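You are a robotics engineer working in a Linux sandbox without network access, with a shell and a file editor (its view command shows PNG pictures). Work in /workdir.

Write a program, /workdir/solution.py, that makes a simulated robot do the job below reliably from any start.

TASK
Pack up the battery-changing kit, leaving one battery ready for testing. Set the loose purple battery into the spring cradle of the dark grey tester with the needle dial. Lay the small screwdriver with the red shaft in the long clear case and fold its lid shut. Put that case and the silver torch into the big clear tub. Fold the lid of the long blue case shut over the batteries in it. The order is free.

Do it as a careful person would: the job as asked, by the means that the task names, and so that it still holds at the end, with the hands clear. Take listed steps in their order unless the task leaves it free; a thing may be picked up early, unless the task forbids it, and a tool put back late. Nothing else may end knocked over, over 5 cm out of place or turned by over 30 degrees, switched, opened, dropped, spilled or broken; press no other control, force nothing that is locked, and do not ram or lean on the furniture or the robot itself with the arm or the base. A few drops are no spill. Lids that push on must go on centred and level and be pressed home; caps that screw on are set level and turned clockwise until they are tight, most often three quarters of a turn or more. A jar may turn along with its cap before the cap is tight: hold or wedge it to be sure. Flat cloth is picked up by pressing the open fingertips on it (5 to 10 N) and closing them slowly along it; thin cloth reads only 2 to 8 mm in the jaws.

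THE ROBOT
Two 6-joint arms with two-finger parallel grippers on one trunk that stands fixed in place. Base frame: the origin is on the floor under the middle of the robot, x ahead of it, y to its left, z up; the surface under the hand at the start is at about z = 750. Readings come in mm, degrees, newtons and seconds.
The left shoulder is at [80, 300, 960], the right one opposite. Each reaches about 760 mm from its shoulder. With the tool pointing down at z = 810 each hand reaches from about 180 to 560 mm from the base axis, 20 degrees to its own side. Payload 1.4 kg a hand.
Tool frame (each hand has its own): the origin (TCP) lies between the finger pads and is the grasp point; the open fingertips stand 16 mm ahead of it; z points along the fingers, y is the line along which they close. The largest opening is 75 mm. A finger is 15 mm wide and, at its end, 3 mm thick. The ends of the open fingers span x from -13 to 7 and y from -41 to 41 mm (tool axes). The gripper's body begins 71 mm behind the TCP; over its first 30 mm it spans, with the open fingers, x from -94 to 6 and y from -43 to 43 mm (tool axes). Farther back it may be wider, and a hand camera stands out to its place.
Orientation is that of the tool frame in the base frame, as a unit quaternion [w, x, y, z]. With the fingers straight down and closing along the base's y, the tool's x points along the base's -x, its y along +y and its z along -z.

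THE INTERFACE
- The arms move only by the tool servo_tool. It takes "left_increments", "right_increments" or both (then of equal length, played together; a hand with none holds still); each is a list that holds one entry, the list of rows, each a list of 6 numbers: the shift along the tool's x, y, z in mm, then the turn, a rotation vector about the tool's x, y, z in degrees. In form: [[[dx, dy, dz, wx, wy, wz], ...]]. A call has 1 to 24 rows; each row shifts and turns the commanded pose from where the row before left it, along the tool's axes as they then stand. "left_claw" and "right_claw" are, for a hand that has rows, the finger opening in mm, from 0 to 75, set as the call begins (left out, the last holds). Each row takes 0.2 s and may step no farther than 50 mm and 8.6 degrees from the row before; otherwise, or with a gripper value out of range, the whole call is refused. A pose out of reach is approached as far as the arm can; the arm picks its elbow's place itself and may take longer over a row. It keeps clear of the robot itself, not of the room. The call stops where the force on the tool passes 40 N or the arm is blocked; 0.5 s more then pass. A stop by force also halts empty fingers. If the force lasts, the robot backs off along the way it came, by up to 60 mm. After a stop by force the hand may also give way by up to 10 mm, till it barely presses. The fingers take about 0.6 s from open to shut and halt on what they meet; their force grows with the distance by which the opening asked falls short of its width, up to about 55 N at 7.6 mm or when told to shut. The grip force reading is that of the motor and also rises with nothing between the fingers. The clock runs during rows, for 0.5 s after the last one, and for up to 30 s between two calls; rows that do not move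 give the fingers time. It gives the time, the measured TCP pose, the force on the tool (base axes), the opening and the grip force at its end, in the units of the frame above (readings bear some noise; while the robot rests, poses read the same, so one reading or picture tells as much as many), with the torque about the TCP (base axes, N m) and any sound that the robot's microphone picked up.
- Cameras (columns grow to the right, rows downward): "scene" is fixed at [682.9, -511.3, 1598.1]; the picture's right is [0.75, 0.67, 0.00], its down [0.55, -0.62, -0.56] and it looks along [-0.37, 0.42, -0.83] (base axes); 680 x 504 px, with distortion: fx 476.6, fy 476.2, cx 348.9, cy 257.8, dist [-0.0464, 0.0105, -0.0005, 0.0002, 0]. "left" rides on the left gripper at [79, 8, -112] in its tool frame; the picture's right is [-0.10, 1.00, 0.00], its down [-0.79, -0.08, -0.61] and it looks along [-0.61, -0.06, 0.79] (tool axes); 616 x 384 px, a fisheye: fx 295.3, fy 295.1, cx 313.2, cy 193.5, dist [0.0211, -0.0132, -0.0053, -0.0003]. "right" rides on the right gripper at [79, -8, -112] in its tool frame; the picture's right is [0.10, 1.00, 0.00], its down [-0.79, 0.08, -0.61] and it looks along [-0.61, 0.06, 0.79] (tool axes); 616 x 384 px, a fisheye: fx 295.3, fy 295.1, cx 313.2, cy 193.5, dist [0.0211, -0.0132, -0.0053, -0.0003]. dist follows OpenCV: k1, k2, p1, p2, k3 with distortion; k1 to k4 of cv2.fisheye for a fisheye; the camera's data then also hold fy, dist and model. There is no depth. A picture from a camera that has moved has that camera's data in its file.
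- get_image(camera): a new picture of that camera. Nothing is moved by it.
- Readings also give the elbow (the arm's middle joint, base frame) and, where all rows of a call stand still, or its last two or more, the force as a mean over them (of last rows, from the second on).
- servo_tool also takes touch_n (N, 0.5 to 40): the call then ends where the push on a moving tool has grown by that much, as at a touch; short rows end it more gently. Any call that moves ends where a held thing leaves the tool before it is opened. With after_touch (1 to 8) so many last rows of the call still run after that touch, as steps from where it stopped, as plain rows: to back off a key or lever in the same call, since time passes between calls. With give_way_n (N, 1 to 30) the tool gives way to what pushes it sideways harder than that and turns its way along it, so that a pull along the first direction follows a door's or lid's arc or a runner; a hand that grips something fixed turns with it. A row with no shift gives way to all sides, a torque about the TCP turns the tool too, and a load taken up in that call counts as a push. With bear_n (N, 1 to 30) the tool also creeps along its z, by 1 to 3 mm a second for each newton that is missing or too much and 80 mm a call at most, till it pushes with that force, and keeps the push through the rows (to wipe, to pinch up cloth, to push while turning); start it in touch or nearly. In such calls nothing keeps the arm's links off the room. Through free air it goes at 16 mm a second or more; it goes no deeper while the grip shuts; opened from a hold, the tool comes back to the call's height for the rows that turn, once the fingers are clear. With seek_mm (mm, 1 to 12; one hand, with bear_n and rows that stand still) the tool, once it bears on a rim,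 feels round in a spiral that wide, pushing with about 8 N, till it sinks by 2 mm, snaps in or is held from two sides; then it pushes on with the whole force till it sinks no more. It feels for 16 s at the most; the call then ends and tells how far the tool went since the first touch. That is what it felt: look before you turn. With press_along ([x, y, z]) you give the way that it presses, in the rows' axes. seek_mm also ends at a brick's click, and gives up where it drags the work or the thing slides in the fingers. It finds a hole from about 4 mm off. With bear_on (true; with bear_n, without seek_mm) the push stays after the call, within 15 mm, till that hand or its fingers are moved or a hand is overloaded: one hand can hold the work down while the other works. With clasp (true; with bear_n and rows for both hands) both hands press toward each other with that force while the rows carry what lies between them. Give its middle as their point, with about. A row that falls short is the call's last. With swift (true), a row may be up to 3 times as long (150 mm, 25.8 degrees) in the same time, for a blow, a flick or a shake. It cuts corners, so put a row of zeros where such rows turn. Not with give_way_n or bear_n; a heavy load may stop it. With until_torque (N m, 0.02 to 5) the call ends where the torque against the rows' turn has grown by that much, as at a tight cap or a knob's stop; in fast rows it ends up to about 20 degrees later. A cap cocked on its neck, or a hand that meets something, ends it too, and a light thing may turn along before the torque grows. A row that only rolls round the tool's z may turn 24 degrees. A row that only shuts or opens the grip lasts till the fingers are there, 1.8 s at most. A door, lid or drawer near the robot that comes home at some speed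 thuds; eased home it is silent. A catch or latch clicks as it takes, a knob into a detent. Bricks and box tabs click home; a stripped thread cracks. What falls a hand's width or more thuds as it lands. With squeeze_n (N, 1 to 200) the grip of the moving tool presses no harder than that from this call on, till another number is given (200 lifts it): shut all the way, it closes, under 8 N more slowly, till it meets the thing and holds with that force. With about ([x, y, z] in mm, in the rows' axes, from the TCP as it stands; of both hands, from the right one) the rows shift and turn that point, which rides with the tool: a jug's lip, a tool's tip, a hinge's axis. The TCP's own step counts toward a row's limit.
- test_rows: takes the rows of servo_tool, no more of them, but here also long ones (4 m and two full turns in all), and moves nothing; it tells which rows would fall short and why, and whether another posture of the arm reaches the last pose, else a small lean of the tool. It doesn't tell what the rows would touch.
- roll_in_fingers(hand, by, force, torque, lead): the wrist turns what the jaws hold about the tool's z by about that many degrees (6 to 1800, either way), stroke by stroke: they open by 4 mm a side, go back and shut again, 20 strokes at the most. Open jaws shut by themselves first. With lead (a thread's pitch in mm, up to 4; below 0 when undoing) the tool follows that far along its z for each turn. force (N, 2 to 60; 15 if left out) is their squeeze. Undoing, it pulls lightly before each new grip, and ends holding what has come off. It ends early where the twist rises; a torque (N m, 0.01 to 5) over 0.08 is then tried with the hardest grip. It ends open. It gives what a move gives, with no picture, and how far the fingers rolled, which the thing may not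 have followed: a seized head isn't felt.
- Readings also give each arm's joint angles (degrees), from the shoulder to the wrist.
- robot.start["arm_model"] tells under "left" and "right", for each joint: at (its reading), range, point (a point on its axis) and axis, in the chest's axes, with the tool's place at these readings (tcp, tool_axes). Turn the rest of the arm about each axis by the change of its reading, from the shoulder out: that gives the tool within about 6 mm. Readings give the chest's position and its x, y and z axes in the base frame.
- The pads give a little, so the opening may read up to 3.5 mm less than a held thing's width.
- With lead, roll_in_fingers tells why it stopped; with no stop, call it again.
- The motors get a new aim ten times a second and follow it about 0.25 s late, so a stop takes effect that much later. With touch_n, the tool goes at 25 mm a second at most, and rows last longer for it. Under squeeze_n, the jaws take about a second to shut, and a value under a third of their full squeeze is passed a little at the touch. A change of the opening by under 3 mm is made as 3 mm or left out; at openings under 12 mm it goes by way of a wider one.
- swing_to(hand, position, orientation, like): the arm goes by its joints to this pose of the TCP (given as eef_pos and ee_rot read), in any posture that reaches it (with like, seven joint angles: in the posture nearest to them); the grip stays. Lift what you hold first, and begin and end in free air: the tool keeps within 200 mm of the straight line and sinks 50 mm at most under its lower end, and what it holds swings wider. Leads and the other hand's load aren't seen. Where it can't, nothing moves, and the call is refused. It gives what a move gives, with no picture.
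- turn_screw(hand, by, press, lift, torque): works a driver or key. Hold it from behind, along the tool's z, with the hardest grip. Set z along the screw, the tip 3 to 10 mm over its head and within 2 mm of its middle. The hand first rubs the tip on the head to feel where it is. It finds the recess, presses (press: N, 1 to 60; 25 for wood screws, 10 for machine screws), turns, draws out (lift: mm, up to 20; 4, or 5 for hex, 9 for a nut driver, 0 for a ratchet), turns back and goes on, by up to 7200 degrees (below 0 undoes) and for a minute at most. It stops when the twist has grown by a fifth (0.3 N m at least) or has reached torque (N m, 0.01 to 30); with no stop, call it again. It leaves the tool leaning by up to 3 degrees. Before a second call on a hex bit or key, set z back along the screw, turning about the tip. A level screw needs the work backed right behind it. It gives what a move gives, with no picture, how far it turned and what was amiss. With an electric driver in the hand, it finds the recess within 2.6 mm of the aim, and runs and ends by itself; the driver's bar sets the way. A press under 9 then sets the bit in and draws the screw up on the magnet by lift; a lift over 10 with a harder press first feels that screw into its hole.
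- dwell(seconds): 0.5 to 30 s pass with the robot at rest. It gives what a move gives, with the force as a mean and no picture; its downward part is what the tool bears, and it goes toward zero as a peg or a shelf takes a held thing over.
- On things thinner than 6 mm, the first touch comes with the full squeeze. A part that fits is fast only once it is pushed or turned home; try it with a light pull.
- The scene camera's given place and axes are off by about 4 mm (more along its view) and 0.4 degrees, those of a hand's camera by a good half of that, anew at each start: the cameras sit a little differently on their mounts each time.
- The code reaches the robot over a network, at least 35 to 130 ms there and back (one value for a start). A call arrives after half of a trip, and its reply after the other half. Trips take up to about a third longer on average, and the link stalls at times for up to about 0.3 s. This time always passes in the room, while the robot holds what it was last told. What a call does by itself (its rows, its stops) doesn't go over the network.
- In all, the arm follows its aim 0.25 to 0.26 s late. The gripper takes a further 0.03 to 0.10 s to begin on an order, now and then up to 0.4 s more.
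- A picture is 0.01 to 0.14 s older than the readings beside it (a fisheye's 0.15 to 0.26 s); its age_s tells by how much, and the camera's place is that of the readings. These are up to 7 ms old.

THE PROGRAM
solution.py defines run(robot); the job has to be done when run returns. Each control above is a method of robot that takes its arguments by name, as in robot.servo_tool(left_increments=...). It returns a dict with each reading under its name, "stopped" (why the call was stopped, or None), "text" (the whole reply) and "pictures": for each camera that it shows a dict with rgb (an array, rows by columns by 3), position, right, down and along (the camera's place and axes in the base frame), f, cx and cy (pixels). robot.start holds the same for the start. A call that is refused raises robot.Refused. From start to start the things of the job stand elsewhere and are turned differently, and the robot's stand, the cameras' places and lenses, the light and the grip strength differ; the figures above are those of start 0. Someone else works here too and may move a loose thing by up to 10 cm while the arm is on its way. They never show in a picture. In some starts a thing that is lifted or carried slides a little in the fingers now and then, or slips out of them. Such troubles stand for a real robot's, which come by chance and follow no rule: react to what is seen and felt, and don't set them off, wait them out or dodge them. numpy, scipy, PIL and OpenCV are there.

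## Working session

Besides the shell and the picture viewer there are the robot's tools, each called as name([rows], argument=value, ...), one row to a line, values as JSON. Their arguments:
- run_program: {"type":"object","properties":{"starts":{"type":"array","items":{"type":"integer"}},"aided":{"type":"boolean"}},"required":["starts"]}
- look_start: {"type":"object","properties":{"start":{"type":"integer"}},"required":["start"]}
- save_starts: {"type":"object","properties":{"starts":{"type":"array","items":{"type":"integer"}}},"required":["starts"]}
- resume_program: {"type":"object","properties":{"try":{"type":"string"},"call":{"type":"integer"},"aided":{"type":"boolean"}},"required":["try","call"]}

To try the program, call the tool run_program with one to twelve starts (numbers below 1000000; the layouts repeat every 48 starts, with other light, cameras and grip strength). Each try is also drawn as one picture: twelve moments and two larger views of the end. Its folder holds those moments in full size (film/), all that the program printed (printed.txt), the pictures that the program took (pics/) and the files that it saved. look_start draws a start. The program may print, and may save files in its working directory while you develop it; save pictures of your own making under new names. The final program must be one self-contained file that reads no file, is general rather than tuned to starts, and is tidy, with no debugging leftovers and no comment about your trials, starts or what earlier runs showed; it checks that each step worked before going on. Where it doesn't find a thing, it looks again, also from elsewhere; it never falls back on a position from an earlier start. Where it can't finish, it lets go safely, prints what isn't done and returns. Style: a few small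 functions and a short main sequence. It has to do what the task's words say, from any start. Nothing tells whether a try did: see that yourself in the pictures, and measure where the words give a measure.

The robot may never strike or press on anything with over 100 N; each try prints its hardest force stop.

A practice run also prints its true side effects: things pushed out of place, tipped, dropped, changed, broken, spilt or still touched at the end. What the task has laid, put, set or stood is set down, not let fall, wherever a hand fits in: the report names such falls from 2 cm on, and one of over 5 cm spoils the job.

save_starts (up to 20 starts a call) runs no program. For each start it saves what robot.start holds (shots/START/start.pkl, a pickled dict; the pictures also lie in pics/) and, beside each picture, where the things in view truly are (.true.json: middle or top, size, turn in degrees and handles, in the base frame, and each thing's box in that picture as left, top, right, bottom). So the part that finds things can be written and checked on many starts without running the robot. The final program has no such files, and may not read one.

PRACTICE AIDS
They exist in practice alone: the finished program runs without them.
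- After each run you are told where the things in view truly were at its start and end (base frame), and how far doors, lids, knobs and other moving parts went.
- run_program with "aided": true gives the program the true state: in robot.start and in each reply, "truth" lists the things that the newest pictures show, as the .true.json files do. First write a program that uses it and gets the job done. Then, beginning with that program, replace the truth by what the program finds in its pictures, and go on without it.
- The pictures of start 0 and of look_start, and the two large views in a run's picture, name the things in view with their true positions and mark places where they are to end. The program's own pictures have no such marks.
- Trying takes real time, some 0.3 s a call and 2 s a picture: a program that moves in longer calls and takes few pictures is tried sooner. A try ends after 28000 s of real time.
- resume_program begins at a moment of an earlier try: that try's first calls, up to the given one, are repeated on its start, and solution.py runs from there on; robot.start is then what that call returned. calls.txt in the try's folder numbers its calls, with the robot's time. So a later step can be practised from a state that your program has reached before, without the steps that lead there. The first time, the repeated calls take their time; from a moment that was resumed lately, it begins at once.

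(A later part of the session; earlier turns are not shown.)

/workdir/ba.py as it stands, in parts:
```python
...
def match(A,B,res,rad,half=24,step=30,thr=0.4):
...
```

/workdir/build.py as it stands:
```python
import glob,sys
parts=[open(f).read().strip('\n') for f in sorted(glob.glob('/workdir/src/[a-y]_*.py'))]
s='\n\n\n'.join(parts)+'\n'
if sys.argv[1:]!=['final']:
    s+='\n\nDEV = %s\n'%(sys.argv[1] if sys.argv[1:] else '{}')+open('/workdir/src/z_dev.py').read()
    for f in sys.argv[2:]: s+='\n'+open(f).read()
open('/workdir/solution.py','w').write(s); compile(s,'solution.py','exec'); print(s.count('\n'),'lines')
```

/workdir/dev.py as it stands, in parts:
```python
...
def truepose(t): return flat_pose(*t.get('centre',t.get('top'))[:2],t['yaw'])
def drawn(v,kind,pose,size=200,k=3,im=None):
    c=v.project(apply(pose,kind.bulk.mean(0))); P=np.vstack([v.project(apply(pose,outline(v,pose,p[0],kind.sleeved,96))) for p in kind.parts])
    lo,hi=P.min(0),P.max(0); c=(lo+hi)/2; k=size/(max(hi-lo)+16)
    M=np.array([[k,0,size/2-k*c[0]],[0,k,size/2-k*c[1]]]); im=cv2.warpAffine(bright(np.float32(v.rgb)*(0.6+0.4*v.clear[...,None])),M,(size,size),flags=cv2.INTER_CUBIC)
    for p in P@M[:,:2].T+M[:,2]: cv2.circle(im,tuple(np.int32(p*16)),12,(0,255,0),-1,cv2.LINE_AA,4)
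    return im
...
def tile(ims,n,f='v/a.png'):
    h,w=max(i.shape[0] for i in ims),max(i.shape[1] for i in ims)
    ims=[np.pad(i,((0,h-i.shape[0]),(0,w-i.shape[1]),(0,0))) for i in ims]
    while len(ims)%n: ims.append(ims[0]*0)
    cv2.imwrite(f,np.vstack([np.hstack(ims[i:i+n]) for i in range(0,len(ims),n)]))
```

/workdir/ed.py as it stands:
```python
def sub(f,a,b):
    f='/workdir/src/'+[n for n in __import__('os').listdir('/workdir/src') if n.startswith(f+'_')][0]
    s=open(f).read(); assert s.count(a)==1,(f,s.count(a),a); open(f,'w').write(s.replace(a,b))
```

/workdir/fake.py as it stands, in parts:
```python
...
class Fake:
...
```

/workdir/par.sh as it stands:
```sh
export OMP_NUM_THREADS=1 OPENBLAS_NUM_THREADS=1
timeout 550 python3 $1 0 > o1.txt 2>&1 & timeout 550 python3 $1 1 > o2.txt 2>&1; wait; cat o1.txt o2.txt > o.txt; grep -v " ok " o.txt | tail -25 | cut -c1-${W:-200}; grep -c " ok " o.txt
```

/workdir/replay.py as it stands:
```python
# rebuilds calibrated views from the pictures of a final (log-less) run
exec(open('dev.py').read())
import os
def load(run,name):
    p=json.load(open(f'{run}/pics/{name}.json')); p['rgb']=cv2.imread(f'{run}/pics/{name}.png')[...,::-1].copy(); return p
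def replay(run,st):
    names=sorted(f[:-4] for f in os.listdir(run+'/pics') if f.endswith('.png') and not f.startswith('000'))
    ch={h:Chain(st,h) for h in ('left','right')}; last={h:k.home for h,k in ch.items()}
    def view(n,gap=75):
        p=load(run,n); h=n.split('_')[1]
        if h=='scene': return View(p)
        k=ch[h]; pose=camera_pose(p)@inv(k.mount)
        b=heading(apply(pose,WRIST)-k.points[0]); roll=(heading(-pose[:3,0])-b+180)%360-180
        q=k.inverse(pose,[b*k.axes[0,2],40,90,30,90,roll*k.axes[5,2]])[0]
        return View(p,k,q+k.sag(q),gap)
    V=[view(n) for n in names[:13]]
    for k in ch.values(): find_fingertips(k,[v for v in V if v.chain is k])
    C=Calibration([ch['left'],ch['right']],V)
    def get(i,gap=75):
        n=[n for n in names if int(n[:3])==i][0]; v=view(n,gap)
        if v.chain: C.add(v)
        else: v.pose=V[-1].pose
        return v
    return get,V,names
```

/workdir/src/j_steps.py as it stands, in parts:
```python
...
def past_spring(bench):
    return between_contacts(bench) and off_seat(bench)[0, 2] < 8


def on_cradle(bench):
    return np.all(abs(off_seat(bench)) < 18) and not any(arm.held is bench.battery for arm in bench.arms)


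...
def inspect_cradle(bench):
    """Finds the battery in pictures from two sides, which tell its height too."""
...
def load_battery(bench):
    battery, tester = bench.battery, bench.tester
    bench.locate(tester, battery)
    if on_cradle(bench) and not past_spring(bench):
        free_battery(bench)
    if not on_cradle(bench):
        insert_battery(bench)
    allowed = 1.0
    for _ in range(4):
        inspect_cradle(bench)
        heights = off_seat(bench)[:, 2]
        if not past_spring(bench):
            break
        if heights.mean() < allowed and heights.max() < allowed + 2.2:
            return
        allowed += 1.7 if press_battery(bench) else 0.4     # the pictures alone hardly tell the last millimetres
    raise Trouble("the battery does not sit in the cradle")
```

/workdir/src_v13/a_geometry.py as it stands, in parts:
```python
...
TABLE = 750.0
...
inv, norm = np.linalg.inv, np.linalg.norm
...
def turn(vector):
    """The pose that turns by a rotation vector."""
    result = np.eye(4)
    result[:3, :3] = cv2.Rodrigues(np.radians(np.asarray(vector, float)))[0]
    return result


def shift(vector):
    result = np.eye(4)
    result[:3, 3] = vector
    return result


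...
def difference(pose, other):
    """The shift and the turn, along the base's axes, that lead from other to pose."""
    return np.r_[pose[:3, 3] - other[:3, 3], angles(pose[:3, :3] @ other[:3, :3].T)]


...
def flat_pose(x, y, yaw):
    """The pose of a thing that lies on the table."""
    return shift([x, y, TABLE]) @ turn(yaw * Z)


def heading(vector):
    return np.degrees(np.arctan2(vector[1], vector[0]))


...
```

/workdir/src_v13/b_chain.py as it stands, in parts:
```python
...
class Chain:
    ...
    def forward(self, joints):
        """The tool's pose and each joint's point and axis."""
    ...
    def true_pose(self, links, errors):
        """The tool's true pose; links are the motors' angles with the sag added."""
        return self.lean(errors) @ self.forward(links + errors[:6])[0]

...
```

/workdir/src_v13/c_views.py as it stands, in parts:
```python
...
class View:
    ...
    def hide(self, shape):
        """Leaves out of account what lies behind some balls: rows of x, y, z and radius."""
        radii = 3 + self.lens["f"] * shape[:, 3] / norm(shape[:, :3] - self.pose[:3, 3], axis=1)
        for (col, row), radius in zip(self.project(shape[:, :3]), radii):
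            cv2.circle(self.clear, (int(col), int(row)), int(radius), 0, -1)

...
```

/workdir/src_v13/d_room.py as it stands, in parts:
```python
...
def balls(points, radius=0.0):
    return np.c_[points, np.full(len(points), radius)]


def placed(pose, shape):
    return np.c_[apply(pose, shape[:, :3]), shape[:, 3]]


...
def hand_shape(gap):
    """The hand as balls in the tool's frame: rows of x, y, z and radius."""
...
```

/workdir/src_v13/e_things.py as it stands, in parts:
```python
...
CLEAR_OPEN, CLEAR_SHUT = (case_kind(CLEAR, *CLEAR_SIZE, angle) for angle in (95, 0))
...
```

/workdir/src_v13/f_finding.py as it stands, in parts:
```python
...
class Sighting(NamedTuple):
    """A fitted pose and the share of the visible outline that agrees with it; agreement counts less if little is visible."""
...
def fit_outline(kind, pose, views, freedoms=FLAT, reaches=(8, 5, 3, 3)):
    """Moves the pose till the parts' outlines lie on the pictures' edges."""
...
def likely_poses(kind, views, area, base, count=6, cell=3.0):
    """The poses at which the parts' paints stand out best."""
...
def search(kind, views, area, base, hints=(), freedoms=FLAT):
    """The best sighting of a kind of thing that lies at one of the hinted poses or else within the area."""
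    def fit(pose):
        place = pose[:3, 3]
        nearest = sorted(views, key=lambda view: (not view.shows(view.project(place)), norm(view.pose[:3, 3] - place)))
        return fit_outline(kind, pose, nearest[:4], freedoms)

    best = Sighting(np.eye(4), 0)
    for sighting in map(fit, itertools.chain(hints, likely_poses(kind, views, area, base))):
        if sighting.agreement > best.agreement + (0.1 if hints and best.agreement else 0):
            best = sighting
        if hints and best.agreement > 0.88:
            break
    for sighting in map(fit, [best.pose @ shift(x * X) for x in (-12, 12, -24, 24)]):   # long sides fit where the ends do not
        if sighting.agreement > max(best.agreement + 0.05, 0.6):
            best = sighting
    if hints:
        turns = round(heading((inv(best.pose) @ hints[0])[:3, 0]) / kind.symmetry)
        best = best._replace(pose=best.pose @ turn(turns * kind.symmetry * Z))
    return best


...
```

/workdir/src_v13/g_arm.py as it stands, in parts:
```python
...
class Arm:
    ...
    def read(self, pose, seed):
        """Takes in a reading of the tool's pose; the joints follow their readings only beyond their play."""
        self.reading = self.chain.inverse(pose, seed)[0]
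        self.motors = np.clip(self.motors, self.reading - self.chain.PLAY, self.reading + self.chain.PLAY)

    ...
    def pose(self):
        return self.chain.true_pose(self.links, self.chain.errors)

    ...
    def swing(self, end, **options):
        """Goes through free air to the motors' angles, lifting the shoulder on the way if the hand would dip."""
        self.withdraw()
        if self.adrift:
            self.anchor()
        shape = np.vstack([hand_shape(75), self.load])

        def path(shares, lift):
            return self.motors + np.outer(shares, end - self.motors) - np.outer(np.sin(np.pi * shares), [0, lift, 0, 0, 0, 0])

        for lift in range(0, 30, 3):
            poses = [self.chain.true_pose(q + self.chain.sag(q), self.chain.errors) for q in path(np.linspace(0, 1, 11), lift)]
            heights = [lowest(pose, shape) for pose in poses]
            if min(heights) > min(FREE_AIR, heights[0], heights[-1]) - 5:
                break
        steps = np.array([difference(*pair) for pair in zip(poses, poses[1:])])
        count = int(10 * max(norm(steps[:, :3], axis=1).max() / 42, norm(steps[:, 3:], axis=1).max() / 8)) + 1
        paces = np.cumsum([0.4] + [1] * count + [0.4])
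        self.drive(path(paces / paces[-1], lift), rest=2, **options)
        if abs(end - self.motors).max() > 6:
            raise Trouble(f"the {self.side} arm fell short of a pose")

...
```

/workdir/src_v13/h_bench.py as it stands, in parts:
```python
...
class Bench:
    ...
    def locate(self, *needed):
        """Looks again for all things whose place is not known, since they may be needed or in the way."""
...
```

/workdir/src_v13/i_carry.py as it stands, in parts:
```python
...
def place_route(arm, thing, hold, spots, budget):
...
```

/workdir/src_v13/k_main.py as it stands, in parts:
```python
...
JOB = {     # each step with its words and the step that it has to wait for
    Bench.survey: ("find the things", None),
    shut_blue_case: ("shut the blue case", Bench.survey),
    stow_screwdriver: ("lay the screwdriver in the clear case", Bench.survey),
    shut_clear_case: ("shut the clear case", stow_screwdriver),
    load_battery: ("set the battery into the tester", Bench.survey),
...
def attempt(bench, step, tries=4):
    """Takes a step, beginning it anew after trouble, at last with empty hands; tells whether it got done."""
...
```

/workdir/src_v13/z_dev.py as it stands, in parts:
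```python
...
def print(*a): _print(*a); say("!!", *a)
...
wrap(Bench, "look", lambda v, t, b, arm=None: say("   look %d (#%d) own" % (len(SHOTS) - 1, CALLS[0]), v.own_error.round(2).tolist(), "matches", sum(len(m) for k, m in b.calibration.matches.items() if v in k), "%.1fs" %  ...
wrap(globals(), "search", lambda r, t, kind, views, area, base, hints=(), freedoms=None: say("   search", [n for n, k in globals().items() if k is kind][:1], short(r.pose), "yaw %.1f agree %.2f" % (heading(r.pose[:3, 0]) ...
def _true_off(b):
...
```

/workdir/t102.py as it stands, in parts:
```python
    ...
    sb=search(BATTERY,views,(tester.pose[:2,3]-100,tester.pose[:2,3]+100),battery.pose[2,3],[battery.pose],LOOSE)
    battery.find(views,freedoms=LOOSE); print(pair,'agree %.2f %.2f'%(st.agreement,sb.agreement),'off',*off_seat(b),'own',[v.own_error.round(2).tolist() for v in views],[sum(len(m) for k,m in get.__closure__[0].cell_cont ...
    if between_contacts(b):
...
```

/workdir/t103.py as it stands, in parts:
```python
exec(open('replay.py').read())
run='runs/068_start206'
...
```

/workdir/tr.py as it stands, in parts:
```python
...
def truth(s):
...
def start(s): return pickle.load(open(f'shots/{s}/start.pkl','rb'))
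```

```bash
cd /workdir && python3 - <<'E'
import glob,re,numpy as np
rows=[]
for f in sorted(glob.glob('runs/0[4-6]*/log.txt')):
    L=open(f).read().splitlines(); hist=[]
    for l in L:
        m=re.match(r'\s+#(\d+) t([\d.]+) (\w) \(([^)]*)\)',l)
        if m: hist.append((float(m[2]),np.array(m[4].split(),float),l)); continue
        m=re.match(r'\s+look \d+ \(#(\d+)\) own \[([^]]*)\] matches (\d+)',l)
        if m and len(hist)>1:
            own=np.array(m[2].split(','),float)/[.5,.5,.5,.1,.1,.1]
            d=np.linalg.norm(hist[-1][1]-hist[-2][1]); rows.append((np.linalg.norm(own),int(m[3]),d,hist[-1][1][2],f[5:-8],m[1],own.round(1)))
a=np.array([r[:4] for r in rows]); print(len(a))
for name,sel in (('still',a[:,2]<5),('moved high',(a[:,2]>=5)&(a[:,3]>860)),('moved low',(a[:,2]>=5)&(a[:,3]<=860))):
    print(name,sel.sum(),np.percentile(a[sel,0],[50,90,99,100]).round(1),(a[sel,0]>3.5).sum())
for r in sorted(rows,key=lambda r:-r[0])[:25]: print('%.1f m%d d%.0f z%.0f'%r[:4],*r[4:])
E
```

```text
3376
still 1496 [1.1 1.8 2.5 4. ] 2
moved high 800 [1.1 1.6 2.6 4.3] 1
moved low 1080 [0.9 1.6 2.4 2.9] 0
4.3 m357 d131 z915 045_start113 140 [-0.5  0.6  3.2 -0.7 -2.7  0.3]
4.0 m190 d0 z787 051_start128 147 [-1.4 -2.9  0.4 -1.5  1.  -1.3]
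3.9 m100 d0 z785 053_start136 172 [-0.8 -2.9 -0.1 -1.2  0.6 -2.1]
3.4 m198 d131 z913 051_start125 223 [ 1.9  1.3 -0.3  0.  -0.2  2.5]
3.3 m216 d135 z914 047_start116 155 [-0.1  0.1  2.3  0.2 -2.3  0.4]
3.2 m121 d0 z786 047_start121 164 [-1.3 -2.7  0.1 -0.5  0.5 -1. ]
3.0 m37 d0 z781 047_start121 136 [ 1.1  2.1 -1.4  1.1 -0.5  0.1]
2.9 m447 d10 z905 053_start137 178 [-1.5 -1.3 -0.3 -0.2  1.1 -1.8]
2.9 m154 d109 z799 045_start108 50 [-1.4 -0.9 -1.4 -0.3  1.7 -0.9]
2.9 m48 d0 z782 054_start152 147 [ 0.1  2.4 -1.1  1.1 -0.1 -0.1]
2.8 m94 d2 z913 054_start150 257 [-1.  -0.9 -0.4 -1.1  2.1 -0.6]
2.8 m180 d125 z915 061_start193 188 [1.6 0.8 0.1 0.8 0.4 2. ]
2.8 m373 d131 z910 040_start50 171 [-1.2 -1.9 -0.4 -0.3  0.8 -1.4]
2.8 m392 d138 z906 041_start56 67 [ 0.9  0.7 -0.2 -0.5  0.6  2.4]
2.7 m370 d1 z917 065_start42 308 [-1.6  1.1  0.1 -0.7  1.   1.5]
2.7 m634 d135 z907 045_start109 70 [0.5 1.6 0.5 0.6 1.1 1.7]
2.7 m150 d105 z812 042_start97 217 [ 0.3 -0.7  1.4 -0.8 -1.7  1.1]
2.7 m232 d0 z788 054_start147 159 [-1.4 -1.7  0.  -0.3  0.4 -1.4]
2.7 m92 d0 z786 047_start119 164 [-0.8 -2.1 -0.3 -0.9  0.2 -1.1]
2.7 m107 d106 z801 061_start197 195 [-1.2 -1.  -1.4 -0.2  1.4 -0.7]
2.7 m231 d0 z906 054_start151 41 [-0.6 -1.2  0.2 -0.4  0.4 -2.2]
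2.6 m166 d0 z788 051_start126 181 [-0.9 -1.9 -0.  -0.7  0.6 -1.3]
2.6 m333 d1 z907 054_start144 90 [ 1.2  0.8  1.3 -0.5 -1.7 -0. ]
2.6 m184 d3 z909 047_start120 127 [-0.3 -1.5  0.4 -1.3 -1.3 -0.9]
2.6 m343 d12 z908 053_start137 147 [-1.2 -1.2  0.1 -0.3  0.6 -1.8]
```

```bash
cd /workdir && python3 - <<'E'
exec(open('ed.py').read())
sub('g',"""        count = int(10 * max(norm(steps[:, :3], axis=1).max() / 42, norm(steps[:, 3:], axis=1).max() / 8)) + 1
""","""        count = int(max(10 * norm(steps[:, :3], axis=1).max() / 42, 10 * norm(steps[:, 3:], axis=1).max() / 8,
                        abs(end - self.motors)[2] / 4)) + 1     # an elbow that is hurried comes to rest late
""")
sub('j',"""    bench.locate(tester, battery)
    if on_cradle(bench) and not past_spring(bench):
""","""    bench.locate(tester, battery)
    if on_cradle(bench):
        inspect_cradle(bench)
    if on_cradle(bench) and not past_spring(bench):
""")
E
ls runs/068_start203/pics/*.png | xargs -n1 basename | sed 's/.png//' | awk -F_ '$1>150' | tr '\n' ' '; python3 - <<'E'
import cv2,numpy as np,glob
fs=[f for f in sorted(glob.glob('/workdir/runs/068_start203/pics/*.png')) if 175<int(f.split('/')[-1][:3])<262]
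ims=[]
for f in fs:
    im=cv2.imread(f); im=np.uint8(255*(im/255.)**0.7); im=cv2.resize(im,(256,170),interpolation=cv2.INTER_AREA); cv2.putText(im,f.split('/')[-1][:5],(3,15),0,0.5,(0,255,255),1); ims.append(im)
while len(ims)%6: ims.append(ims[0]*0)
cv2.imwrite('/workdir/v/a.png',np.vstack([np.hstack(ims[i:i+6]) for i in range(0,len(ims),6)]))
E
```

```text
151_left 156_left 157_scene 161_left 162_scene 168_left 170_left 175_left 177_left 182_left 183_scene 185_left 187_left 188_scene 191_left 192_scene 196_left 197_scene 206_left 207_scene 213_left 219_right 220_scene 224_left 226_left 227_scene 232_right 233_scene 237_left 239_left 240_scene 245_right 246_scene 250_left 252_left 253_scene 258_right 259_scene 262_right 263_scene 272_right 273_scene 275_right 276_scene 285_right 288_right 289_scene 293_right 294_scene 301_right 302_scene 304_right 305_scene 313_right 
```

View /workdir/v/a.png

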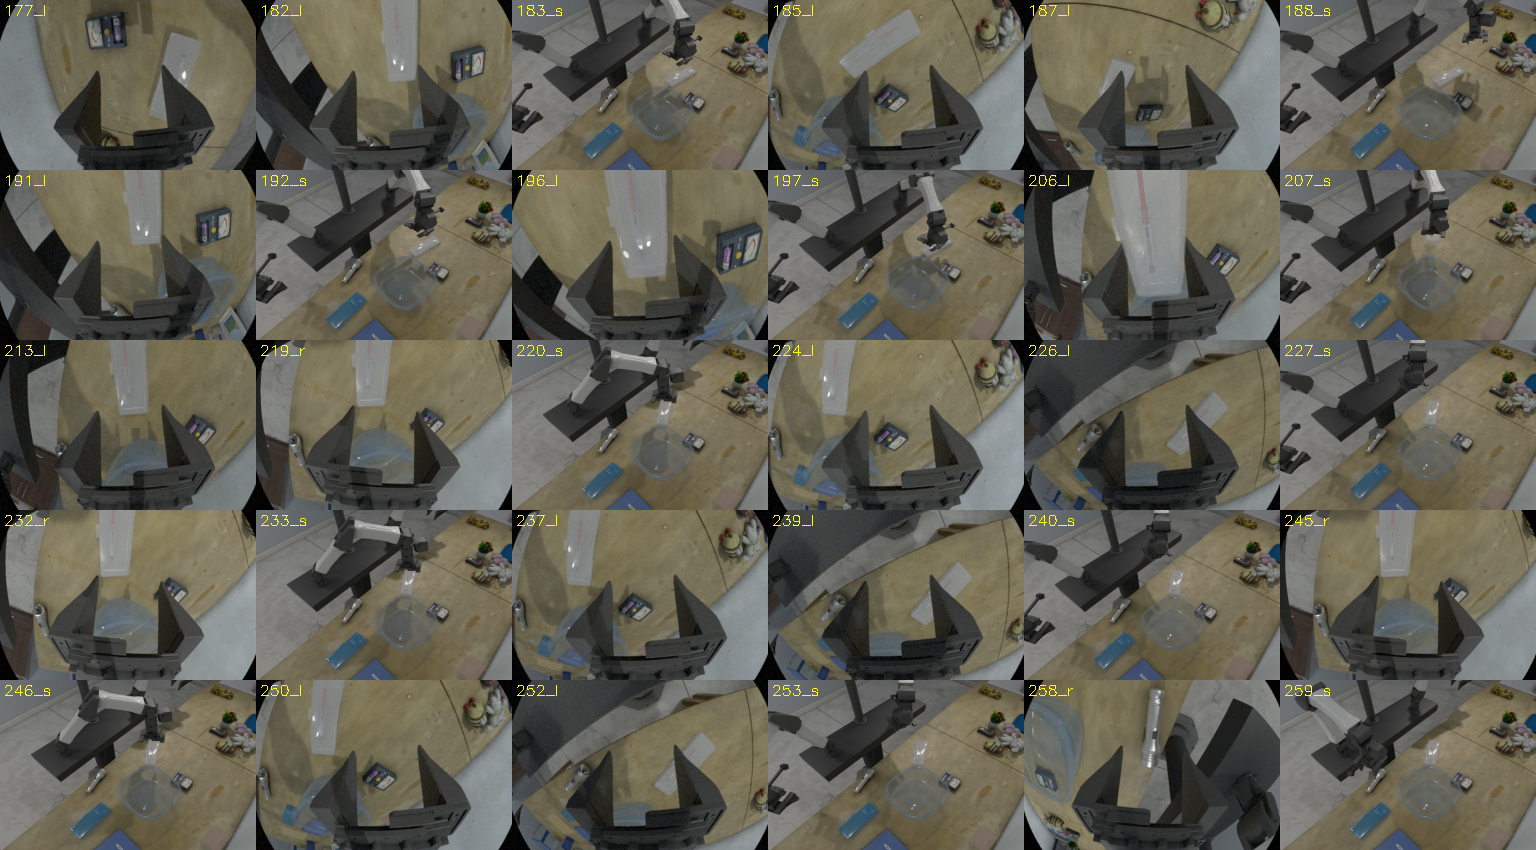

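```bash
cd /workdir && cat > t104.py <<'E'
exec(open('replay.py').read())
run='runs/068_start203'
get,V,names=replay(run,start(203))
ims=[]; p=None; area=(250,-100),(700,400)
for ids in ((213,),(219,220),(224,226,227),(232,233),(237,239,240),(245,246),(250,252,253)):
    views=[get(i) for i in ids]
    s=search(CLEAR_SHUT,views,area,TABLE,[] if p is None else [p])
    g=fit_outline(CLEAR_SHUT,p if p is not None else s.pose,views)
    print(ids,s.pose[:2,3],'%.1f agree %.2f'%(heading(s.pose[:3,0]),s.agreement),'glimpse',g.pose[:2,3],'%.2f %.2f'%g[1:], [fit_outline(CLEAR_SHUT,s.pose,[v]).agreement.round(2) for v in views])
    if ids[0] in(213,219,224): ims+=[drawn(v,CLEAR_SHUT,s.pose,260) for v in views]
    if len(ids)!=2: p=s.pose
tile(ims,6)
E
python3 t104.py
```

```text
(213,) [384.    78.67] 119.5 agree 0.77 glimpse [384.05  78.68] 0.74 0.74 [np.float64(0.74)]
(219, 220) [383.95  78.9 ] 119.9 agree 0.83 glimpse [383.95  78.9 ] 0.83 0.83 [np.float64(0.91), np.float64(0.86)]
(224, 226, 227) [383.7   79.01] 119.6 agree 0.86 glimpse [383.7   79.01] 0.86 0.86 [np.float64(0.96), np.float64(0.96), np.float64(0.86)]
(232, 233) [384.06  79.02] 119.9 agree 0.84 glimpse [384.06  79.02] 0.84 0.84 [np.float64(0.91), np.float64(0.81)]
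(237, 239, 240) [383.72  79.32] 119.7 agree 0.92 glimpse [383.72  79.32] 0.92 0.92 [np.float64(0.86), np.float64(0.96), np.float64(0.84)]
(245, 246) [384.05  79.22] 119.8 agree 0.83 glimpse [384.05  79.22] 0.83 0.83 [np.float64(0.91), np.float64(0.8)]
(250, 252, 253) [383.69  78.81] 119.7 agree 0.90 glimpse [383.69  78.81] 0.90 0.90 [np.float64(0.86), np.float64(0.96), np.float64(0.86)]
```

View /workdir/v/a.png

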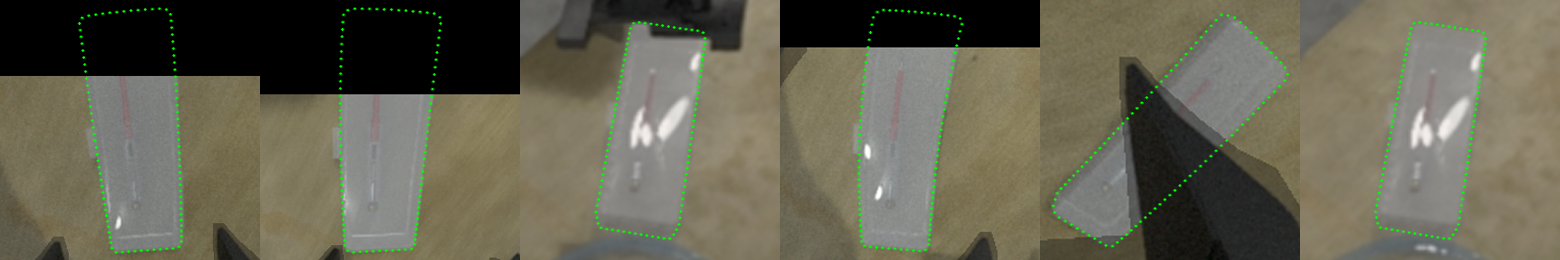

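```bash
cd /workdir && cat > t104.py <<'E'
exec(open('replay.py').read())
run='runs/068_start203'
get,V,names=replay(run,start(203))
def body(v):
    k=v.chain; joints=k.forward(v.links)[1]; links=np.linspace(joints[:-1],joints[1:],10).reshape(-1,3)
    return np.vstack([balls(links,55),placed(k.true_pose(v.links,k.errors),hand_shape(75))])
ims=[]; p=flat_pose(383.7,79,119.7)
get(213)
_f=fit_outline
for ids in ((219,220),(232,233),(245,246)):
    views=[get(i) for i in ids]; views[1].hide(body(views[0]))
    def fit_outline(k,pose,*a,**kw):
        s=_f(k,pose,*a,**kw); print('     ',pose[:2,3].round(),'->',s.pose[:2,3].round(1),'%.0f %.2f %.2f'%(heading(s.pose[:3,0]),*s[1:])); return s
    s=search(CLEAR_SHUT,views,(p[:2,3]-226,p[:2,3]+226),TABLE,[p])
    print(ids,s.pose[:2,3],'%.1f agree %.2f'%(heading(s.pose[:3,0]),s.agreement))
    ims+=[drawn(v,CLEAR_SHUT,s.pose,260) for v in views]
tile(ims,6)
E
python3 t104.py
```

```text
      [384.  79.] -> [384.  79.] 120 0.86 0.86
      [386.  75.] -> [384.  79.] 120 0.86 0.86
      [401.  51.] -> [392.8  63.6] 120 0.82 0.82
      [374.  99.] -> [375.8  93.1] 120 0.91 0.91
      [413.  27.] -> [409.3  34.8] 120 0.62 0.62
      [359. 123.] -> [361.7 117.8] 120 0.72 0.72
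      [434.   3.] -> [424.3   8.6] 120 0.55 0.55
      [390.  69.] -> [384.  79.] 120 0.86 0.86
      [378.  89.] -> [375.9  93.1] 120 0.90 0.90
      [396.  58.] -> [392.6  63.9] 120 0.81 0.81
      [372. 100.] -> [375.8  93.1] 120 0.90 0.90
(219, 220) [383.95  79.03] 119.8 agree 0.86
      [384.  79.] -> [384.1  78.9] 120 0.87 0.87
      [386.  75.] -> [384.1  78.9] 120 0.87 0.87
      [374.  99.] -> [376.2  92.6] 120 0.93 0.93
      [401.  51.] -> [394.4  60.6] 120 0.79 0.79
      [413.  27.] -> [409.8  34.1] 120 0.64 0.64
      [359. 123.] -> [360.  120.5] 120 0.72 0.72
      [434.   3.] -> [425.5   6.5] 120 0.52 0.52
      [390.  68.] -> [384.1  78.9] 120 0.87 0.87
      [378.  89.] -> [376.2  92.5] 120 0.92 0.92
      [396.  58.] -> [394.2  61.1] 120 0.82 0.82
      [372. 100.] -> [376.2  92.5] 120 0.93 0.93
(232, 233) [376.21  92.5 ] 120.1 agree 0.92
      [384.  79.] -> [384.1  78.7] 120 0.87 0.87
      [386.  75.] -> [384.1  78.7] 120 0.87 0.87
      [374.  99.] -> [376.   92.9] 120 0.91 0.91
      [401.  51.] -> [393.8  61.7] 120 0.81 0.81
      [413.  27.] -> [409.3  35. ] 120 0.60 0.60
      [359. 123.] -> [362.1 116.8] 120 0.73 0.73
      [434.   3.] -> [426.3   4.6] 120 0.52 0.52
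      [390.  68.] -> [384.1  78.7] 120 0.87 0.87
      [378.  89.] -> [376.   92.9] 120 0.93 0.93
      [396.  58.] -> [393.   63.1] 120 0.83 0.83
      [372. 100.] -> [376.   92.9] 120 0.91 0.91
(245, 246) [375.99  92.93] 120.0 agree 0.93
```

```bash
cd /workdir && python3 - <<'E'
exec(open('ed.py').read())
sub('f',"""    best = Sighting(np.eye(4), 0)
    for sighting in map(fit, itertools.chain(hints, likely_poses(kind, views, area, base))):
        if sighting.agreement > best.agreement + (0.1 if hints and best.agreement else 0):
            best = sighting
        if hints and best.agreement > 0.88:
            break
    for sighting in map(fit, [best.pose @ shift(x * X) for x in (-12, 12, -24, 24)]):   # long sides fit where the ends do not
        if sighting.agreement > max(best.agreement + 0.05, 0.6):
            best = sighting
""","""    best = Sighting(np.eye(4), 0)
    for sighting in map(fit, itertools.chain(hints, likely_poses(kind, views, area, base))):
        if sighting.agreement > best.agreement + (0.1 if hints and best.agreement else 0):
            best = sighting
        if hints and best.agreement > 0.88:
            break
    lead = 0.1 if any(norm(difference(best.pose, hint)[:3]) < 8 for hint in hints) else 0.05
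    for sighting in map(fit, [best.pose @ shift(x * X) for x in (-12, 12, -24, 24)]):   # long sides fit where the ends do not
        if sighting.agreement > max(best.agreement + lead, 0.6):
            best = sighting
""")
E
python3 t104.py | grep -v '^  '
ls runs/068_start212/pics/*.png | xargs -n1 basename | sed 's/.png//' | awk -F_ '$1>230' | tr '\n' ' '; python3 - <<'E'
import cv2,numpy as np,glob
fs=[f for f in sorted(glob.glob('/workdir/runs/068_start212/pics/*.png')) if 235<int(f.split('/')[-1][:3])]
ims=[]
for f in fs:
    im=cv2.imread(f); im=np.uint8(255*(im/255.)**0.7); im=cv2.resize(im,(256,170),interpolation=cv2.INTER_AREA); cv2.putText(im,f.split('/')[-1][:5],(3,15),0,0.5,(0,255,255),1); ims.append(im)
while len(ims)%6: ims.append(ims[0]*0)
cv2.imwrite('/workdir/v/a.png',np.vstack([np.hstack(ims[i:i+6]) for i in range(0,len(ims),6)]))
E
```

```text
(219, 220) [383.95  79.03] 119.8 agree 0.86
(232, 233) [384.12  78.92] 119.7 agree 0.87
(245, 246) [384.09  78.74] 119.8 agree 0.87
235_left 241_right 242_scene 246_right 247_scene 258_right 259_scene 261_right 262_scene 267_right 271_right 272_scene 275_right 276_scene 284_right 285_scene 299_right 302_right 303_scene 306_right 307_scene 318_right 319_scene 328_right 331_right 332_scene 336_right 337_scene 348_right 349_scene 351_right 352_scene 363_right 
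```

View /workdir/v/a.png

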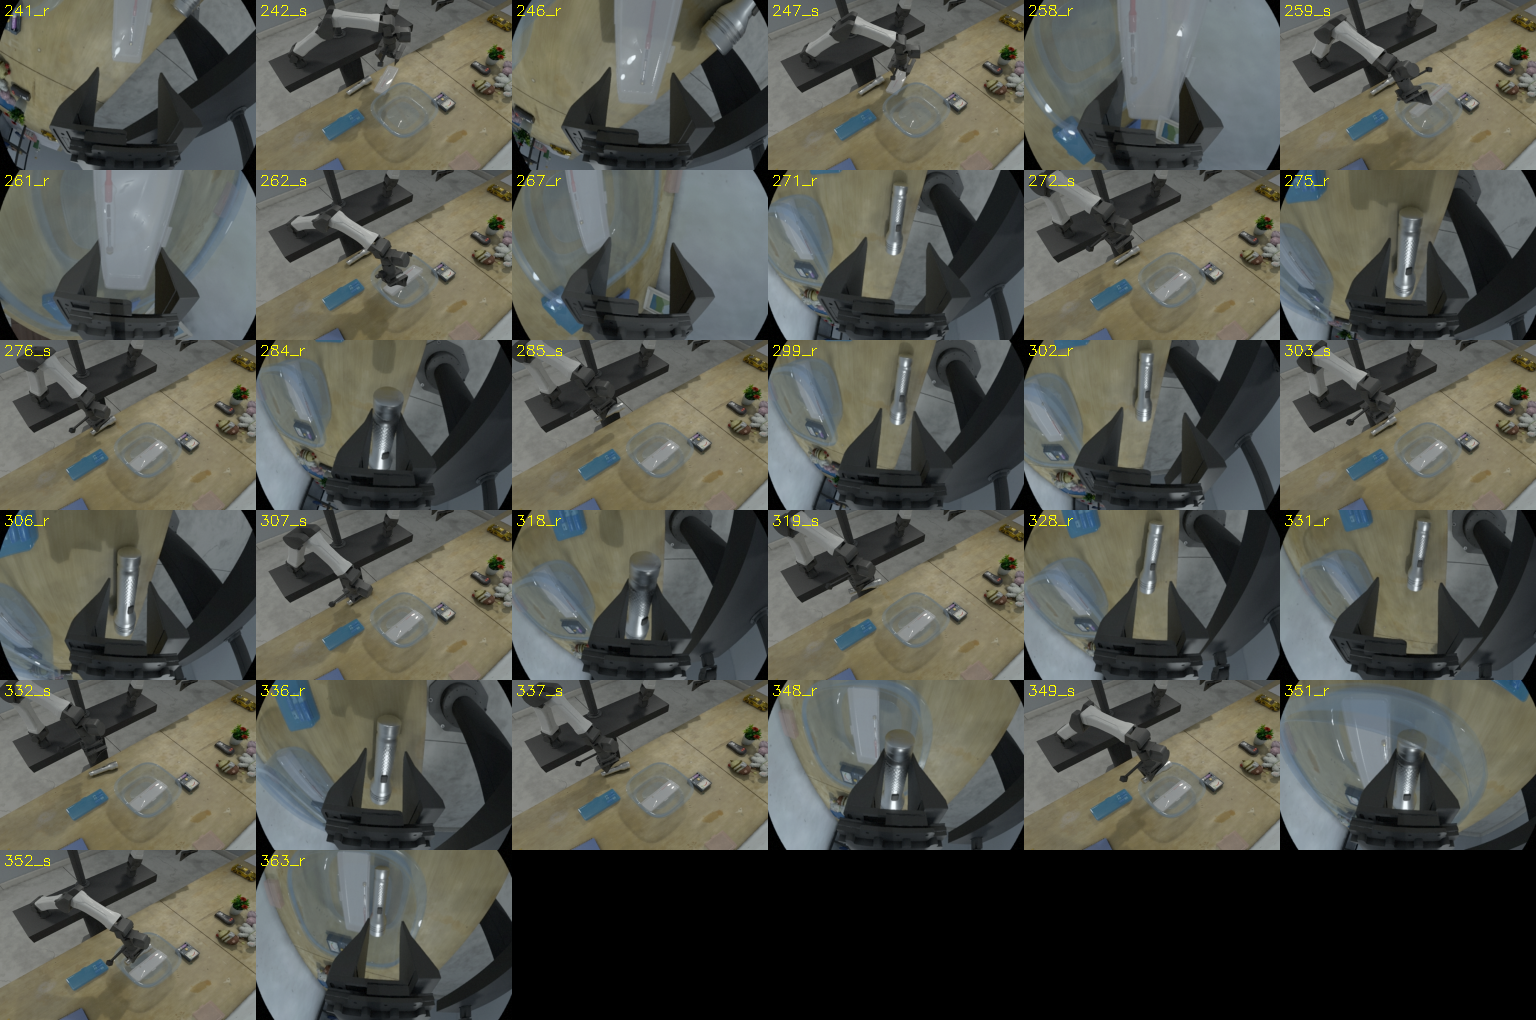

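```bash
cd /workdir && cat > t105.py <<'E'
exec(open("fake.py").read().split("if __name__")[0])
import os
rng=np.random.default_rng(0)
_br=bring
def bring(b,arm,spots,target):
    if target is not None:
        out=[]
        for k in range(10):
            h=arm.hold@shift([rng.normal()*2,0,rng.normal()*1.5])@turn(rng.normal()*1.0*Y)
            r=place_route(arm,arm.held,h,spots,np.inf); out.append(r.cost if r else np.inf)
        r=place_route(arm,arm.held,arm.hold,spots,np.inf)
        if max(out)>25: PICKS.append('FRAGILE[%s %.0f: %s]'%(arm.held.name,r.cost,' '.join('%.0f'%c for c in out)))
    return _br(b,arm,spots,target)
for n in (range(int(sys.argv[1]),48,2) if len(sys.argv)==2 else map(int,sys.argv[2:])):
    r=Fake(n); b=Bench(r); T=truth(n); PICKS=[]; t=time.time()
    for th,nm in zip(b.things,('small screwdriver','torch','doubtful battery','clear case','blue case','tester cradle','clear plastic tub')): th.pose=shift([*rng.normal(size=2)*4,0])@truepose(T[nm]); th.known=True
    for a in b.arms: a.chain.errors[16]=-1; a.chain.errors[12:15]=rng.normal(size=3)*[6,6,3]; a.swing(b.PARKED)
    e=b.tester.pose[0,3]-369; b.area=(e,-720),(e+600,620)
    ok=[attempt(b,st,1) for st in list(JOB)[1:]]
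    print(n,'ok' if all(ok) and not any('FRAG' in p for p in PICKS) else 'BAD',' '.join(PICKS),flush=True)
E
W=260 bash par.sh t105.py
```

```text
6 BAD 0 screw:l 0 3 0 batte:l 1 0 batte:l 0 FRAGILE[battery 5: inf 12 5 8 5 4 8 6 5 6] 5 3 clear:l 0 0 clear:r 0 2 torch:r 0 1
8 BAD 0 screw:l 10 0 screw:l 0 3 1 batte:l 4 FRAGILE[battery 3: 3 3 inf 5 3 3 3 3 3 3] 3 3 clear:l 0 10 torch:r 1 0
14 BAD 0 screw:l 0 3 2 batte:l 0 FRAGILE[battery 8: 7 9 8 16 8 9 17 17 10 inf] 8 3 clear:l 0 0 clear:r 0 2 torch:r 0 1
20 BAD 0 screw:l 0 3 0 batte:l 10 0 batte:l 0 4 3 clear:l 0 0 clear:r 0 FRAGILE[clear case 10: 10 9 9 8 9 26 14 14 13 8] 10 torch:r 0 12
24 BAD 0 screw:l 0 3 0 batte:l 1 0 batte:l 0 FRAGILE[battery 5: inf 4 6 5 7 5 6 4 5 8] 5 3 clear:r 0 5 torch:r 0 1
26 BAD 0 screw:l 0 3 1 batte:l 1 0 batte:l 0 FRAGILE[battery 3: 3 3 inf 3 3 3 3 3 3 3] 3 3 clear:l 0 0 clear:r 0 5 torch:r 0 1
7 BAD 1 screw:l 0 3 0 batte:l 4 2 batte:l 0 FRAGILE[battery 5: inf 12 4 8 5 4 8 6 5 6] 5 3 clear:l 0 10 torch:r 0 0
9 BAD 0 screw:l 0 3 0 batte:l 0 FRAGILE[battery 3: 3 3 inf 6 3 5 3 3 3 3] 3 3 clear:l 0 3 torch:l 1 3
25 BAD 0 screw:l 2 3 4 batte:l 1 0 batte:l 0 FRAGILE[battery 6: inf 6 5 5 6 6 5 6 5 6] 6 3 clear:r 0 0 clear:r 0 2 torch:r 1 1
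27 BAD 0 screw:l 3 3 0 batte:l 0 0 batte:l 0 FRAGILE[battery 5: 8 7 inf 6 17 5 6 8 inf 8] 5 5 clear:r 1 2 torch:r 0 1
47 BAD 0 screw:l 0 3 0 batte:l 4 0 batte:l 0 3 3 clear:l 0 0 clear:r 0 FRAGILE[clear case 4: 6 3 6 4 5 9 4 inf 4 4] 4 torch:r 1 2
37
```

```bash
cd /workdir && for f in runs/*/log.txt; do grep -B2 "slipped out" $f | grep -v "^--" | awk -v f=$(echo $f | cut -d/ -f2) '/#[0-9]+ t/{prev=cur; cur=$0} /slipped out/{split(prev,a,"[()]"); split(cur,b,"[()]"); n=match(cur,/(torch|case|battery|screwdriver)>[-0-9.,]+/); print f, $5, "from (" a[2] ") at (" b[2] ")", substr(cur,RSTART,RLENGTH)}'; done 2>/dev/null | cut -c1-150; grep -l "slipped" runs/*/printed.txt | wc -l; ls -d runs/*/ | wc -l
```

```text
015_start2 slipped from (645.6 99.0 803.7) at (643.5 110.2 788.2) battery>667,97,774,-78
017_start22 slipped from () at (513.8 31.8 793.7) battery>522,29,772,-102
018_start4 slipped from (663.0 -7.0 783.9) at (627.9 5.1 764.7) battery>660,-13,771,-97
021_start19 slipped from () at (235.6 36.2 847.8) torch>239,42,772,-91
021_start24 slipped from () at (284.7 -324.8 903.7) torch>291,-330,772,-79
021_start26 case from () at (464.6 200.7 858.7) screwdriver>448,221,761,-58
039_start34 slipped from (280.6 -65.0 904.2) at (347.9 -11.0 929.6) screwdriver>488,-2,765,178
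039_start40 case from () at (338.7 74.6 908.3) screwdriver>308,73,761,-113
051_start125 case from () at (428.9 261.6 877.2) screwdriver>396,259,761,-180
051_start131 slipped from () at (246.5 -190.5 875.5) torch>248,-177,772,-109
054_start145 case from () at (379.6 264.8 839.6) 
054_start147 case from () at (389.7 180.5 908.5) screwdriver>380,218,761,-81
054_start154 case from () at (396.0 239.9 841.0) screwdriver>433,246,761,3
054_start154 case from (396.0 239.9 841.0) at (342.2 82.0 881.6) screwdriver>350,56,761,-91
065_start26 slipped from () at (343.3 -317.5 881.6) torch>388,-310,766,94
25
234
```

```bash
cd /workdir && cat src/a_geometry.py; sed -n '58,$p' src/b_chain.py; sed -n '1,/^def map_grain/p' src/c_views.py
```

```text
"""Packs up the battery-changing kit and leaves one battery in the tester.

Lengths are in mm, angles in degrees, poses are 4 x 4 matrices in the base frame.
"""
import functools
import itertools
from typing import NamedTuple

import cv2
import numpy as np
from scipy import sparse
from scipy.optimize import least_squares
from scipy.spatial import cKDTree
from scipy.spatial.transform import Rotation

TABLE = 750.0
X, Y, Z = np.eye(3)
inv, norm = np.linalg.inv, np.linalg.norm


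class Trouble(Exception):
    """A step did not work out; the message says how."""


# ---------------------------------------------------------------- geometry

def turn(vector):
    """The pose that turns by a rotation vector."""
    result = np.eye(4)
    result[:3, :3] = cv2.Rodrigues(np.radians(np.asarray(vector, float)))[0]
    return result


def shift(vector):
    result = np.eye(4)
    result[:3, 3] = vector
    return result


def step_pose(step):
    return shift(step[:3]) @ turn(step[3:])


def angles(pose):
    """The rotation vector of a pose."""
    return np.degrees(Rotation.from_matrix(pose[:3, :3]).as_rotvec())


def difference(pose, other):
    """The shift and the turn, along the base's axes, that lead from other to pose."""
    return np.r_[pose[:3, 3] - other[:3, 3], angles(pose[:3, :3] @ other[:3, :3].T)]


def nudged(pose, change):
    """The pose after a shift and a turn along the base's axes; undoes difference."""
    result = turn(change[3:]) @ pose
    result[:3, 3] = pose[:3, 3] + change[:3]
    return result


def frame(axes, origin):
    u, _, v = np.linalg.svd(np.array(axes, float).T)
    result = shift(origin)
    result[:3, :3] = u @ v
    return result


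def apply(pose, points):
    return np.asarray(points) @ pose[:3, :3].T + pose[:3, 3]


def flat_pose(x, y, yaw):
    """The pose of a thing that lies on the table."""
    return shift([x, y, TABLE]) @ turn(yaw * Z)


def heading(vector):
    return np.degrees(np.arctan2(vector[1], vector[0]))


def unit(vectors):
    return vectors / norm(vectors, axis=-1, keepdims=True)


def lattice(xs, ys, zs):
    return np.stack(np.meshgrid(xs, ys, zs, indexing="ij"), -1).reshape(-1, 3).astype(float)


def between(start, end, pace, turn_pace=6.0):
    """Poses on the straight line from start to end, the last one being end."""
    change = difference(end, start)
    count = int(np.ceil(max(norm(change[:3]) / pace, norm(change[3:]) / turn_pace, 1)))
    return [nudged(start, change * (i + 1) / count) for i in range(count)]


        """How far each joint gives under the arm's own weight."""
        tool, points, axes = self.forward(joints)
        centres = np.array([points[0], points[1:3].mean(0), points[2:4].mean(0), points[3],
                            points[4], apply(tool, [-43, 0, -90])])
        moments = [self.MASSES[i:] @ (centres[i:] - points[i]) for i in range(6)]
        return self.SAG * np.sum(np.cross(moments, -0.00981 * Z) * axes, 1)

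    def strain(self, joints, force):
        """How far beyond these angles the joints have to aim for the tool to push with a force."""
        tool, points, axes = self.forward(joints)
        return np.degrees(np.sum(np.cross(tool[:3, 3] - points, force / 1000) * axes, 1) / self.STIFFNESS)

    def lean(self, errors):
        return shift(self.points[0]) @ step_pose(errors[12:]) @ shift(-self.points[0])

    def true_pose(self, links, errors):
        """The tool's true pose; links are the motors' angles with the sag added."""
        return self.lean(errors) @ self.forward(links + errors[:6])[0]

    def true_mount(self, errors):
        return step_pose(errors[6:12]) @ self.mount

    def true_camera(self, links, errors):
        return self.true_pose(links, errors) @ self.true_mount(errors)

    def motors_for(self, pose, seed=None):
        """The motors' angles that truly give the pose, and how far they miss it."""
        if seed is None:
            bearing = heading(apply(pose, WRIST) - self.points[0])
            roll = (heading(-pose[:3, 0]) - bearing + 180) % 360 - 180
            seed = [bearing * self.axes[0, 2], 40, 90, 30, 90, roll * self.axes[5, 2]]
        links, miss = self.inverse(inv(self.lean(self.errors)) @ pose, seed)
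        return links - self.errors[:6] - self.sag(links), miss

    def may_reach(self, poses):
        """A quick test, for an array of poses, of the elbow's stretch and the wrist's roll."""
        wrists = poses[:, :3, :3] @ WRIST + poses[:, :3, 3] - self.points[0]
        outward = unit(wrists * [1, 1, 0])
        across = np.cross(Z, outward)
        last_links = unit(poses[:, :3, 2] - across * np.sum(across * poses[:, :3, 2], 1, keepdims=True))
        stretch = norm(wrists - 74 * last_links - 20 * outward - 41 * Z, axis=1)
        return (stretch < 510) & (np.sum(across * poses[:, :3, 1], 1) > -0.5)

    def sees(self, pose, point):
        """Whether a point lies well within the picture of the hand's camera."""
        right, down, along = apply(inv(pose @ self.mount), point)
        return abs(down) < 0.54 * along and abs(right) < along

    def reach(self, pose):
        """The motors' angles for a pose, and what it costs to come so near to a straight elbow or a joint's end."""
        if not self.may_reach(pose[None])[0]:
            return None, np.inf
        motors, miss = self.motors_for(pose)
        spare = np.minimum(motors - self.limits[:, 0], self.limits[:, 1] - motors).min()
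        if miss > 0.2 or spare < 3 or motors[2] < 33:
            return None, np.inf
        return motors, (max(0, 44 - motors[2]) ** 2 + max(0, 8 - spare) ** 2) / 2
# ---------------------------------------------------------------- pictures

def camera_pose(picture):
    return frame([picture["right"], picture["down"], picture["along"]], picture["position"])


def sample(image, pixels, border=0):
    """The image's values at an array of pixels of any shape."""
    flat = pixels.reshape(-1, 2).astype(np.float32)
    padded = np.pad(flat, ((0, -len(flat) % 1024), (0, 0))).reshape(-1, 1024, 2)
    values = cv2.remap(image, padded, None, cv2.INTER_LINEAR, borderValue=(border,) * 4)
    return values.reshape(-1, *image.shape[2:])[:len(flat)].reshape(pixels.shape[:-1] + image.shape[2:])


def blur(image, sigma):
    return cv2.GaussianBlur(image, (0, 0), sigma)


class View:
    """A picture with the best estimate of where it was taken from."""

    def __init__(self, picture, chain=None, links=None, gap=75):
        self.lens, self.rgb, self.chain, self.links = picture, np.asarray(picture["rgb"], np.uint8), chain, links
        self.pose = self.given = camera_pose(picture)
        self.own_error = np.zeros(6)
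        self.grain = None
        self.measure_colours()
        self.clear = self.past_hand(gap) if chain else np.ones(self.red.shape, np.uint8)

    def measure_colours(self):
        """Takes colours relative to the table's wood, which cancels the colour cast.

        The tints red, blue and light are log ratios; shadows do not show in the first two.
        """
        logs = np.log(blur(np.float32(self.rgb), 1.0) + 3)
        tints = np.dstack([logs[..., 0] - logs[..., 1], logs[..., 2] - logs[..., 1], logs[..., 1]])
        wood = np.median(tints[cv2.inRange(tints, (-0.1, -1, 3), (0.4, -0.22, 6)) > 0], 0)
        self.tints = tints - wood
        self.red, self.blue, self.light = np.moveaxis(self.tints, 2, 0)
        self.gain = np.exp(-wood[2] - np.array([wood[0], 0, wood[1]]))

    def channels(self, pixels):
        """The relative red, green and blue at the pixels, then the three tints."""
        return np.concatenate([self.gain * (3.0 + sample(self.rgb, pixels)), sample(self.tints, pixels)], -1)

    def shows(self, pixels):
        return sample(np.float32(self.clear), pixels) > 0.9

    def past_hand(self, gap):
        """Marks the pixels that are hidden neither by the hand nor by the lens's rim."""
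        rows, cols = np.indices(self.red.shape)
        clear = (np.hypot(cols - self.lens["cx"], rows - self.lens["cy"]) < 300).astype(np.uint8)
        sections = [lattice([back, front], [gap / 2, gap / 2 + thick], [z]) for z, back, front, thick in FINGER]
        pieces = [np.vstack(pair) * [1, side, 1] for pair in zip(sections, sections[1:]) for side in (-1, 1)]
        for piece in pieces + [lattice([-92, 8], np.linspace(-55, 55, 9), [-58, -85])]:
            pixels = self.project(piece, self.chain.true_mount(self.chain.errors))
            cv2.fillConvexPoly(clear, cv2.convexHull(np.int32(pixels + 0.5)), 0)
        return cv2.erode(clear, np.ones((5, 5)))

    def hide(self, shape):
        """Leaves out of account what lies behind some balls: rows of x, y, z and radius."""
        radii = 3 + self.lens["f"] * shape[:, 3] / norm(shape[:, :3] - self.pose[:3, 3], axis=1)
        for (col, row), radius in zip(self.project(shape[:, :3]), radii):
            cv2.circle(self.clear, (int(col), int(row)), int(radius), 0, -1)

    def project(self, points, pose=None):
        x, y, z = np.moveaxis(apply(inv(self.pose if pose is None else pose), points), -1, 0)
        k, radius = self.lens["dist"], np.hypot(x, y) + 1e-9
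        if self.lens.get("model") == "fisheye":
            angle = np.arctan2(radius, z).clip(0, 1.5)
            scale = angle * np.polyval([k[3], k[2], k[1], k[0], 1], angle ** 2) / radius
            u, v = x * scale, y * scale
        else:
            x, y = x / np.maximum(z, radius / 2), y / np.maximum(z, radius / 2)
            square = x * x + y * y
            scale = np.polyval([k[4], k[1], k[0], 1], square)
            u = x * scale + 2 * k[2] * x * y + k[3] * (square + 2 * x * x)
            v = y * scale + 2 * k[3] * x * y + k[2] * (square + 2 * y * y)
        return np.stack([self.lens["f"] * u + self.lens["cx"], self.lens["fy"] * v + self.lens["cy"]], -1)


def find_fingertips(chain, views):
    """Takes the camera's shift on its mount from where the dark, open fingertips show."""
    found = []
    for expected in views[0].project(FINGER_MARKS, chain.mount):
        pixels = lattice(np.arange(-22, 22, 0.25), np.arange(-24, 26, 0.25), [0])[:, :2].reshape(176, -1, 2) + expected
        brightest = np.max([view.channels(pixels)[..., 0] for view in views], 0)
        count, labels, stats, _ = cv2.connectedComponentsWithStats(np.uint8(brightest < 0.72))
        finger = pixels[labels == 1 + stats[1:, 4].argmax()] if count > 1 else pixels[0]
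        found.append(finger[finger[:, 1] < finger[:, 1].min() + 5].mean(0))
    fit = least_squares(lambda moved: (views[0].project(FINGER_MARKS - moved, chain.mount) - found).ravel(), np.zeros(3))
    if norm(fit.fun) < 3 and norm(fit.x) < 12:
        chain.errors[6:9] = chain.likely_errors[6:9] = fit.x


# ---------------------------------------------------------------- calibration on the table's grain

CELL, PATCH = 1.5, 20       # the table's map has cells of that size, and a patch reaches that many cells round its middle
MAP_CORNER = np.array([160, -800, TABLE])
MAP_KNOTS = (MAP_CORNER + CELL * lattice(np.arange(1.5, 496, 4), np.arange(1.5, 1068, 4), [0])).reshape(124, -1, 3)


class Grain(NamedTuple):
    """The wood's fine pattern on the table's map, the share of each patch that it covers, and the pose it was laid out from."""
    pattern: np.ndarray
    cover: np.ndarray
    pose: np.ndarray


def map_grain(view):
```

```bash
cd /workdir && bash par.sh fake.py; python3 build.py final; awk 'length>130' solution.py; python3 -m pyflakes solution.py 2>&1 | head; cp solution.py final_v5.py; rm -rf src_v14; cp -r src src_v14
```

```text
48
1908 lines
python3.13: No module named pyflakes
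```

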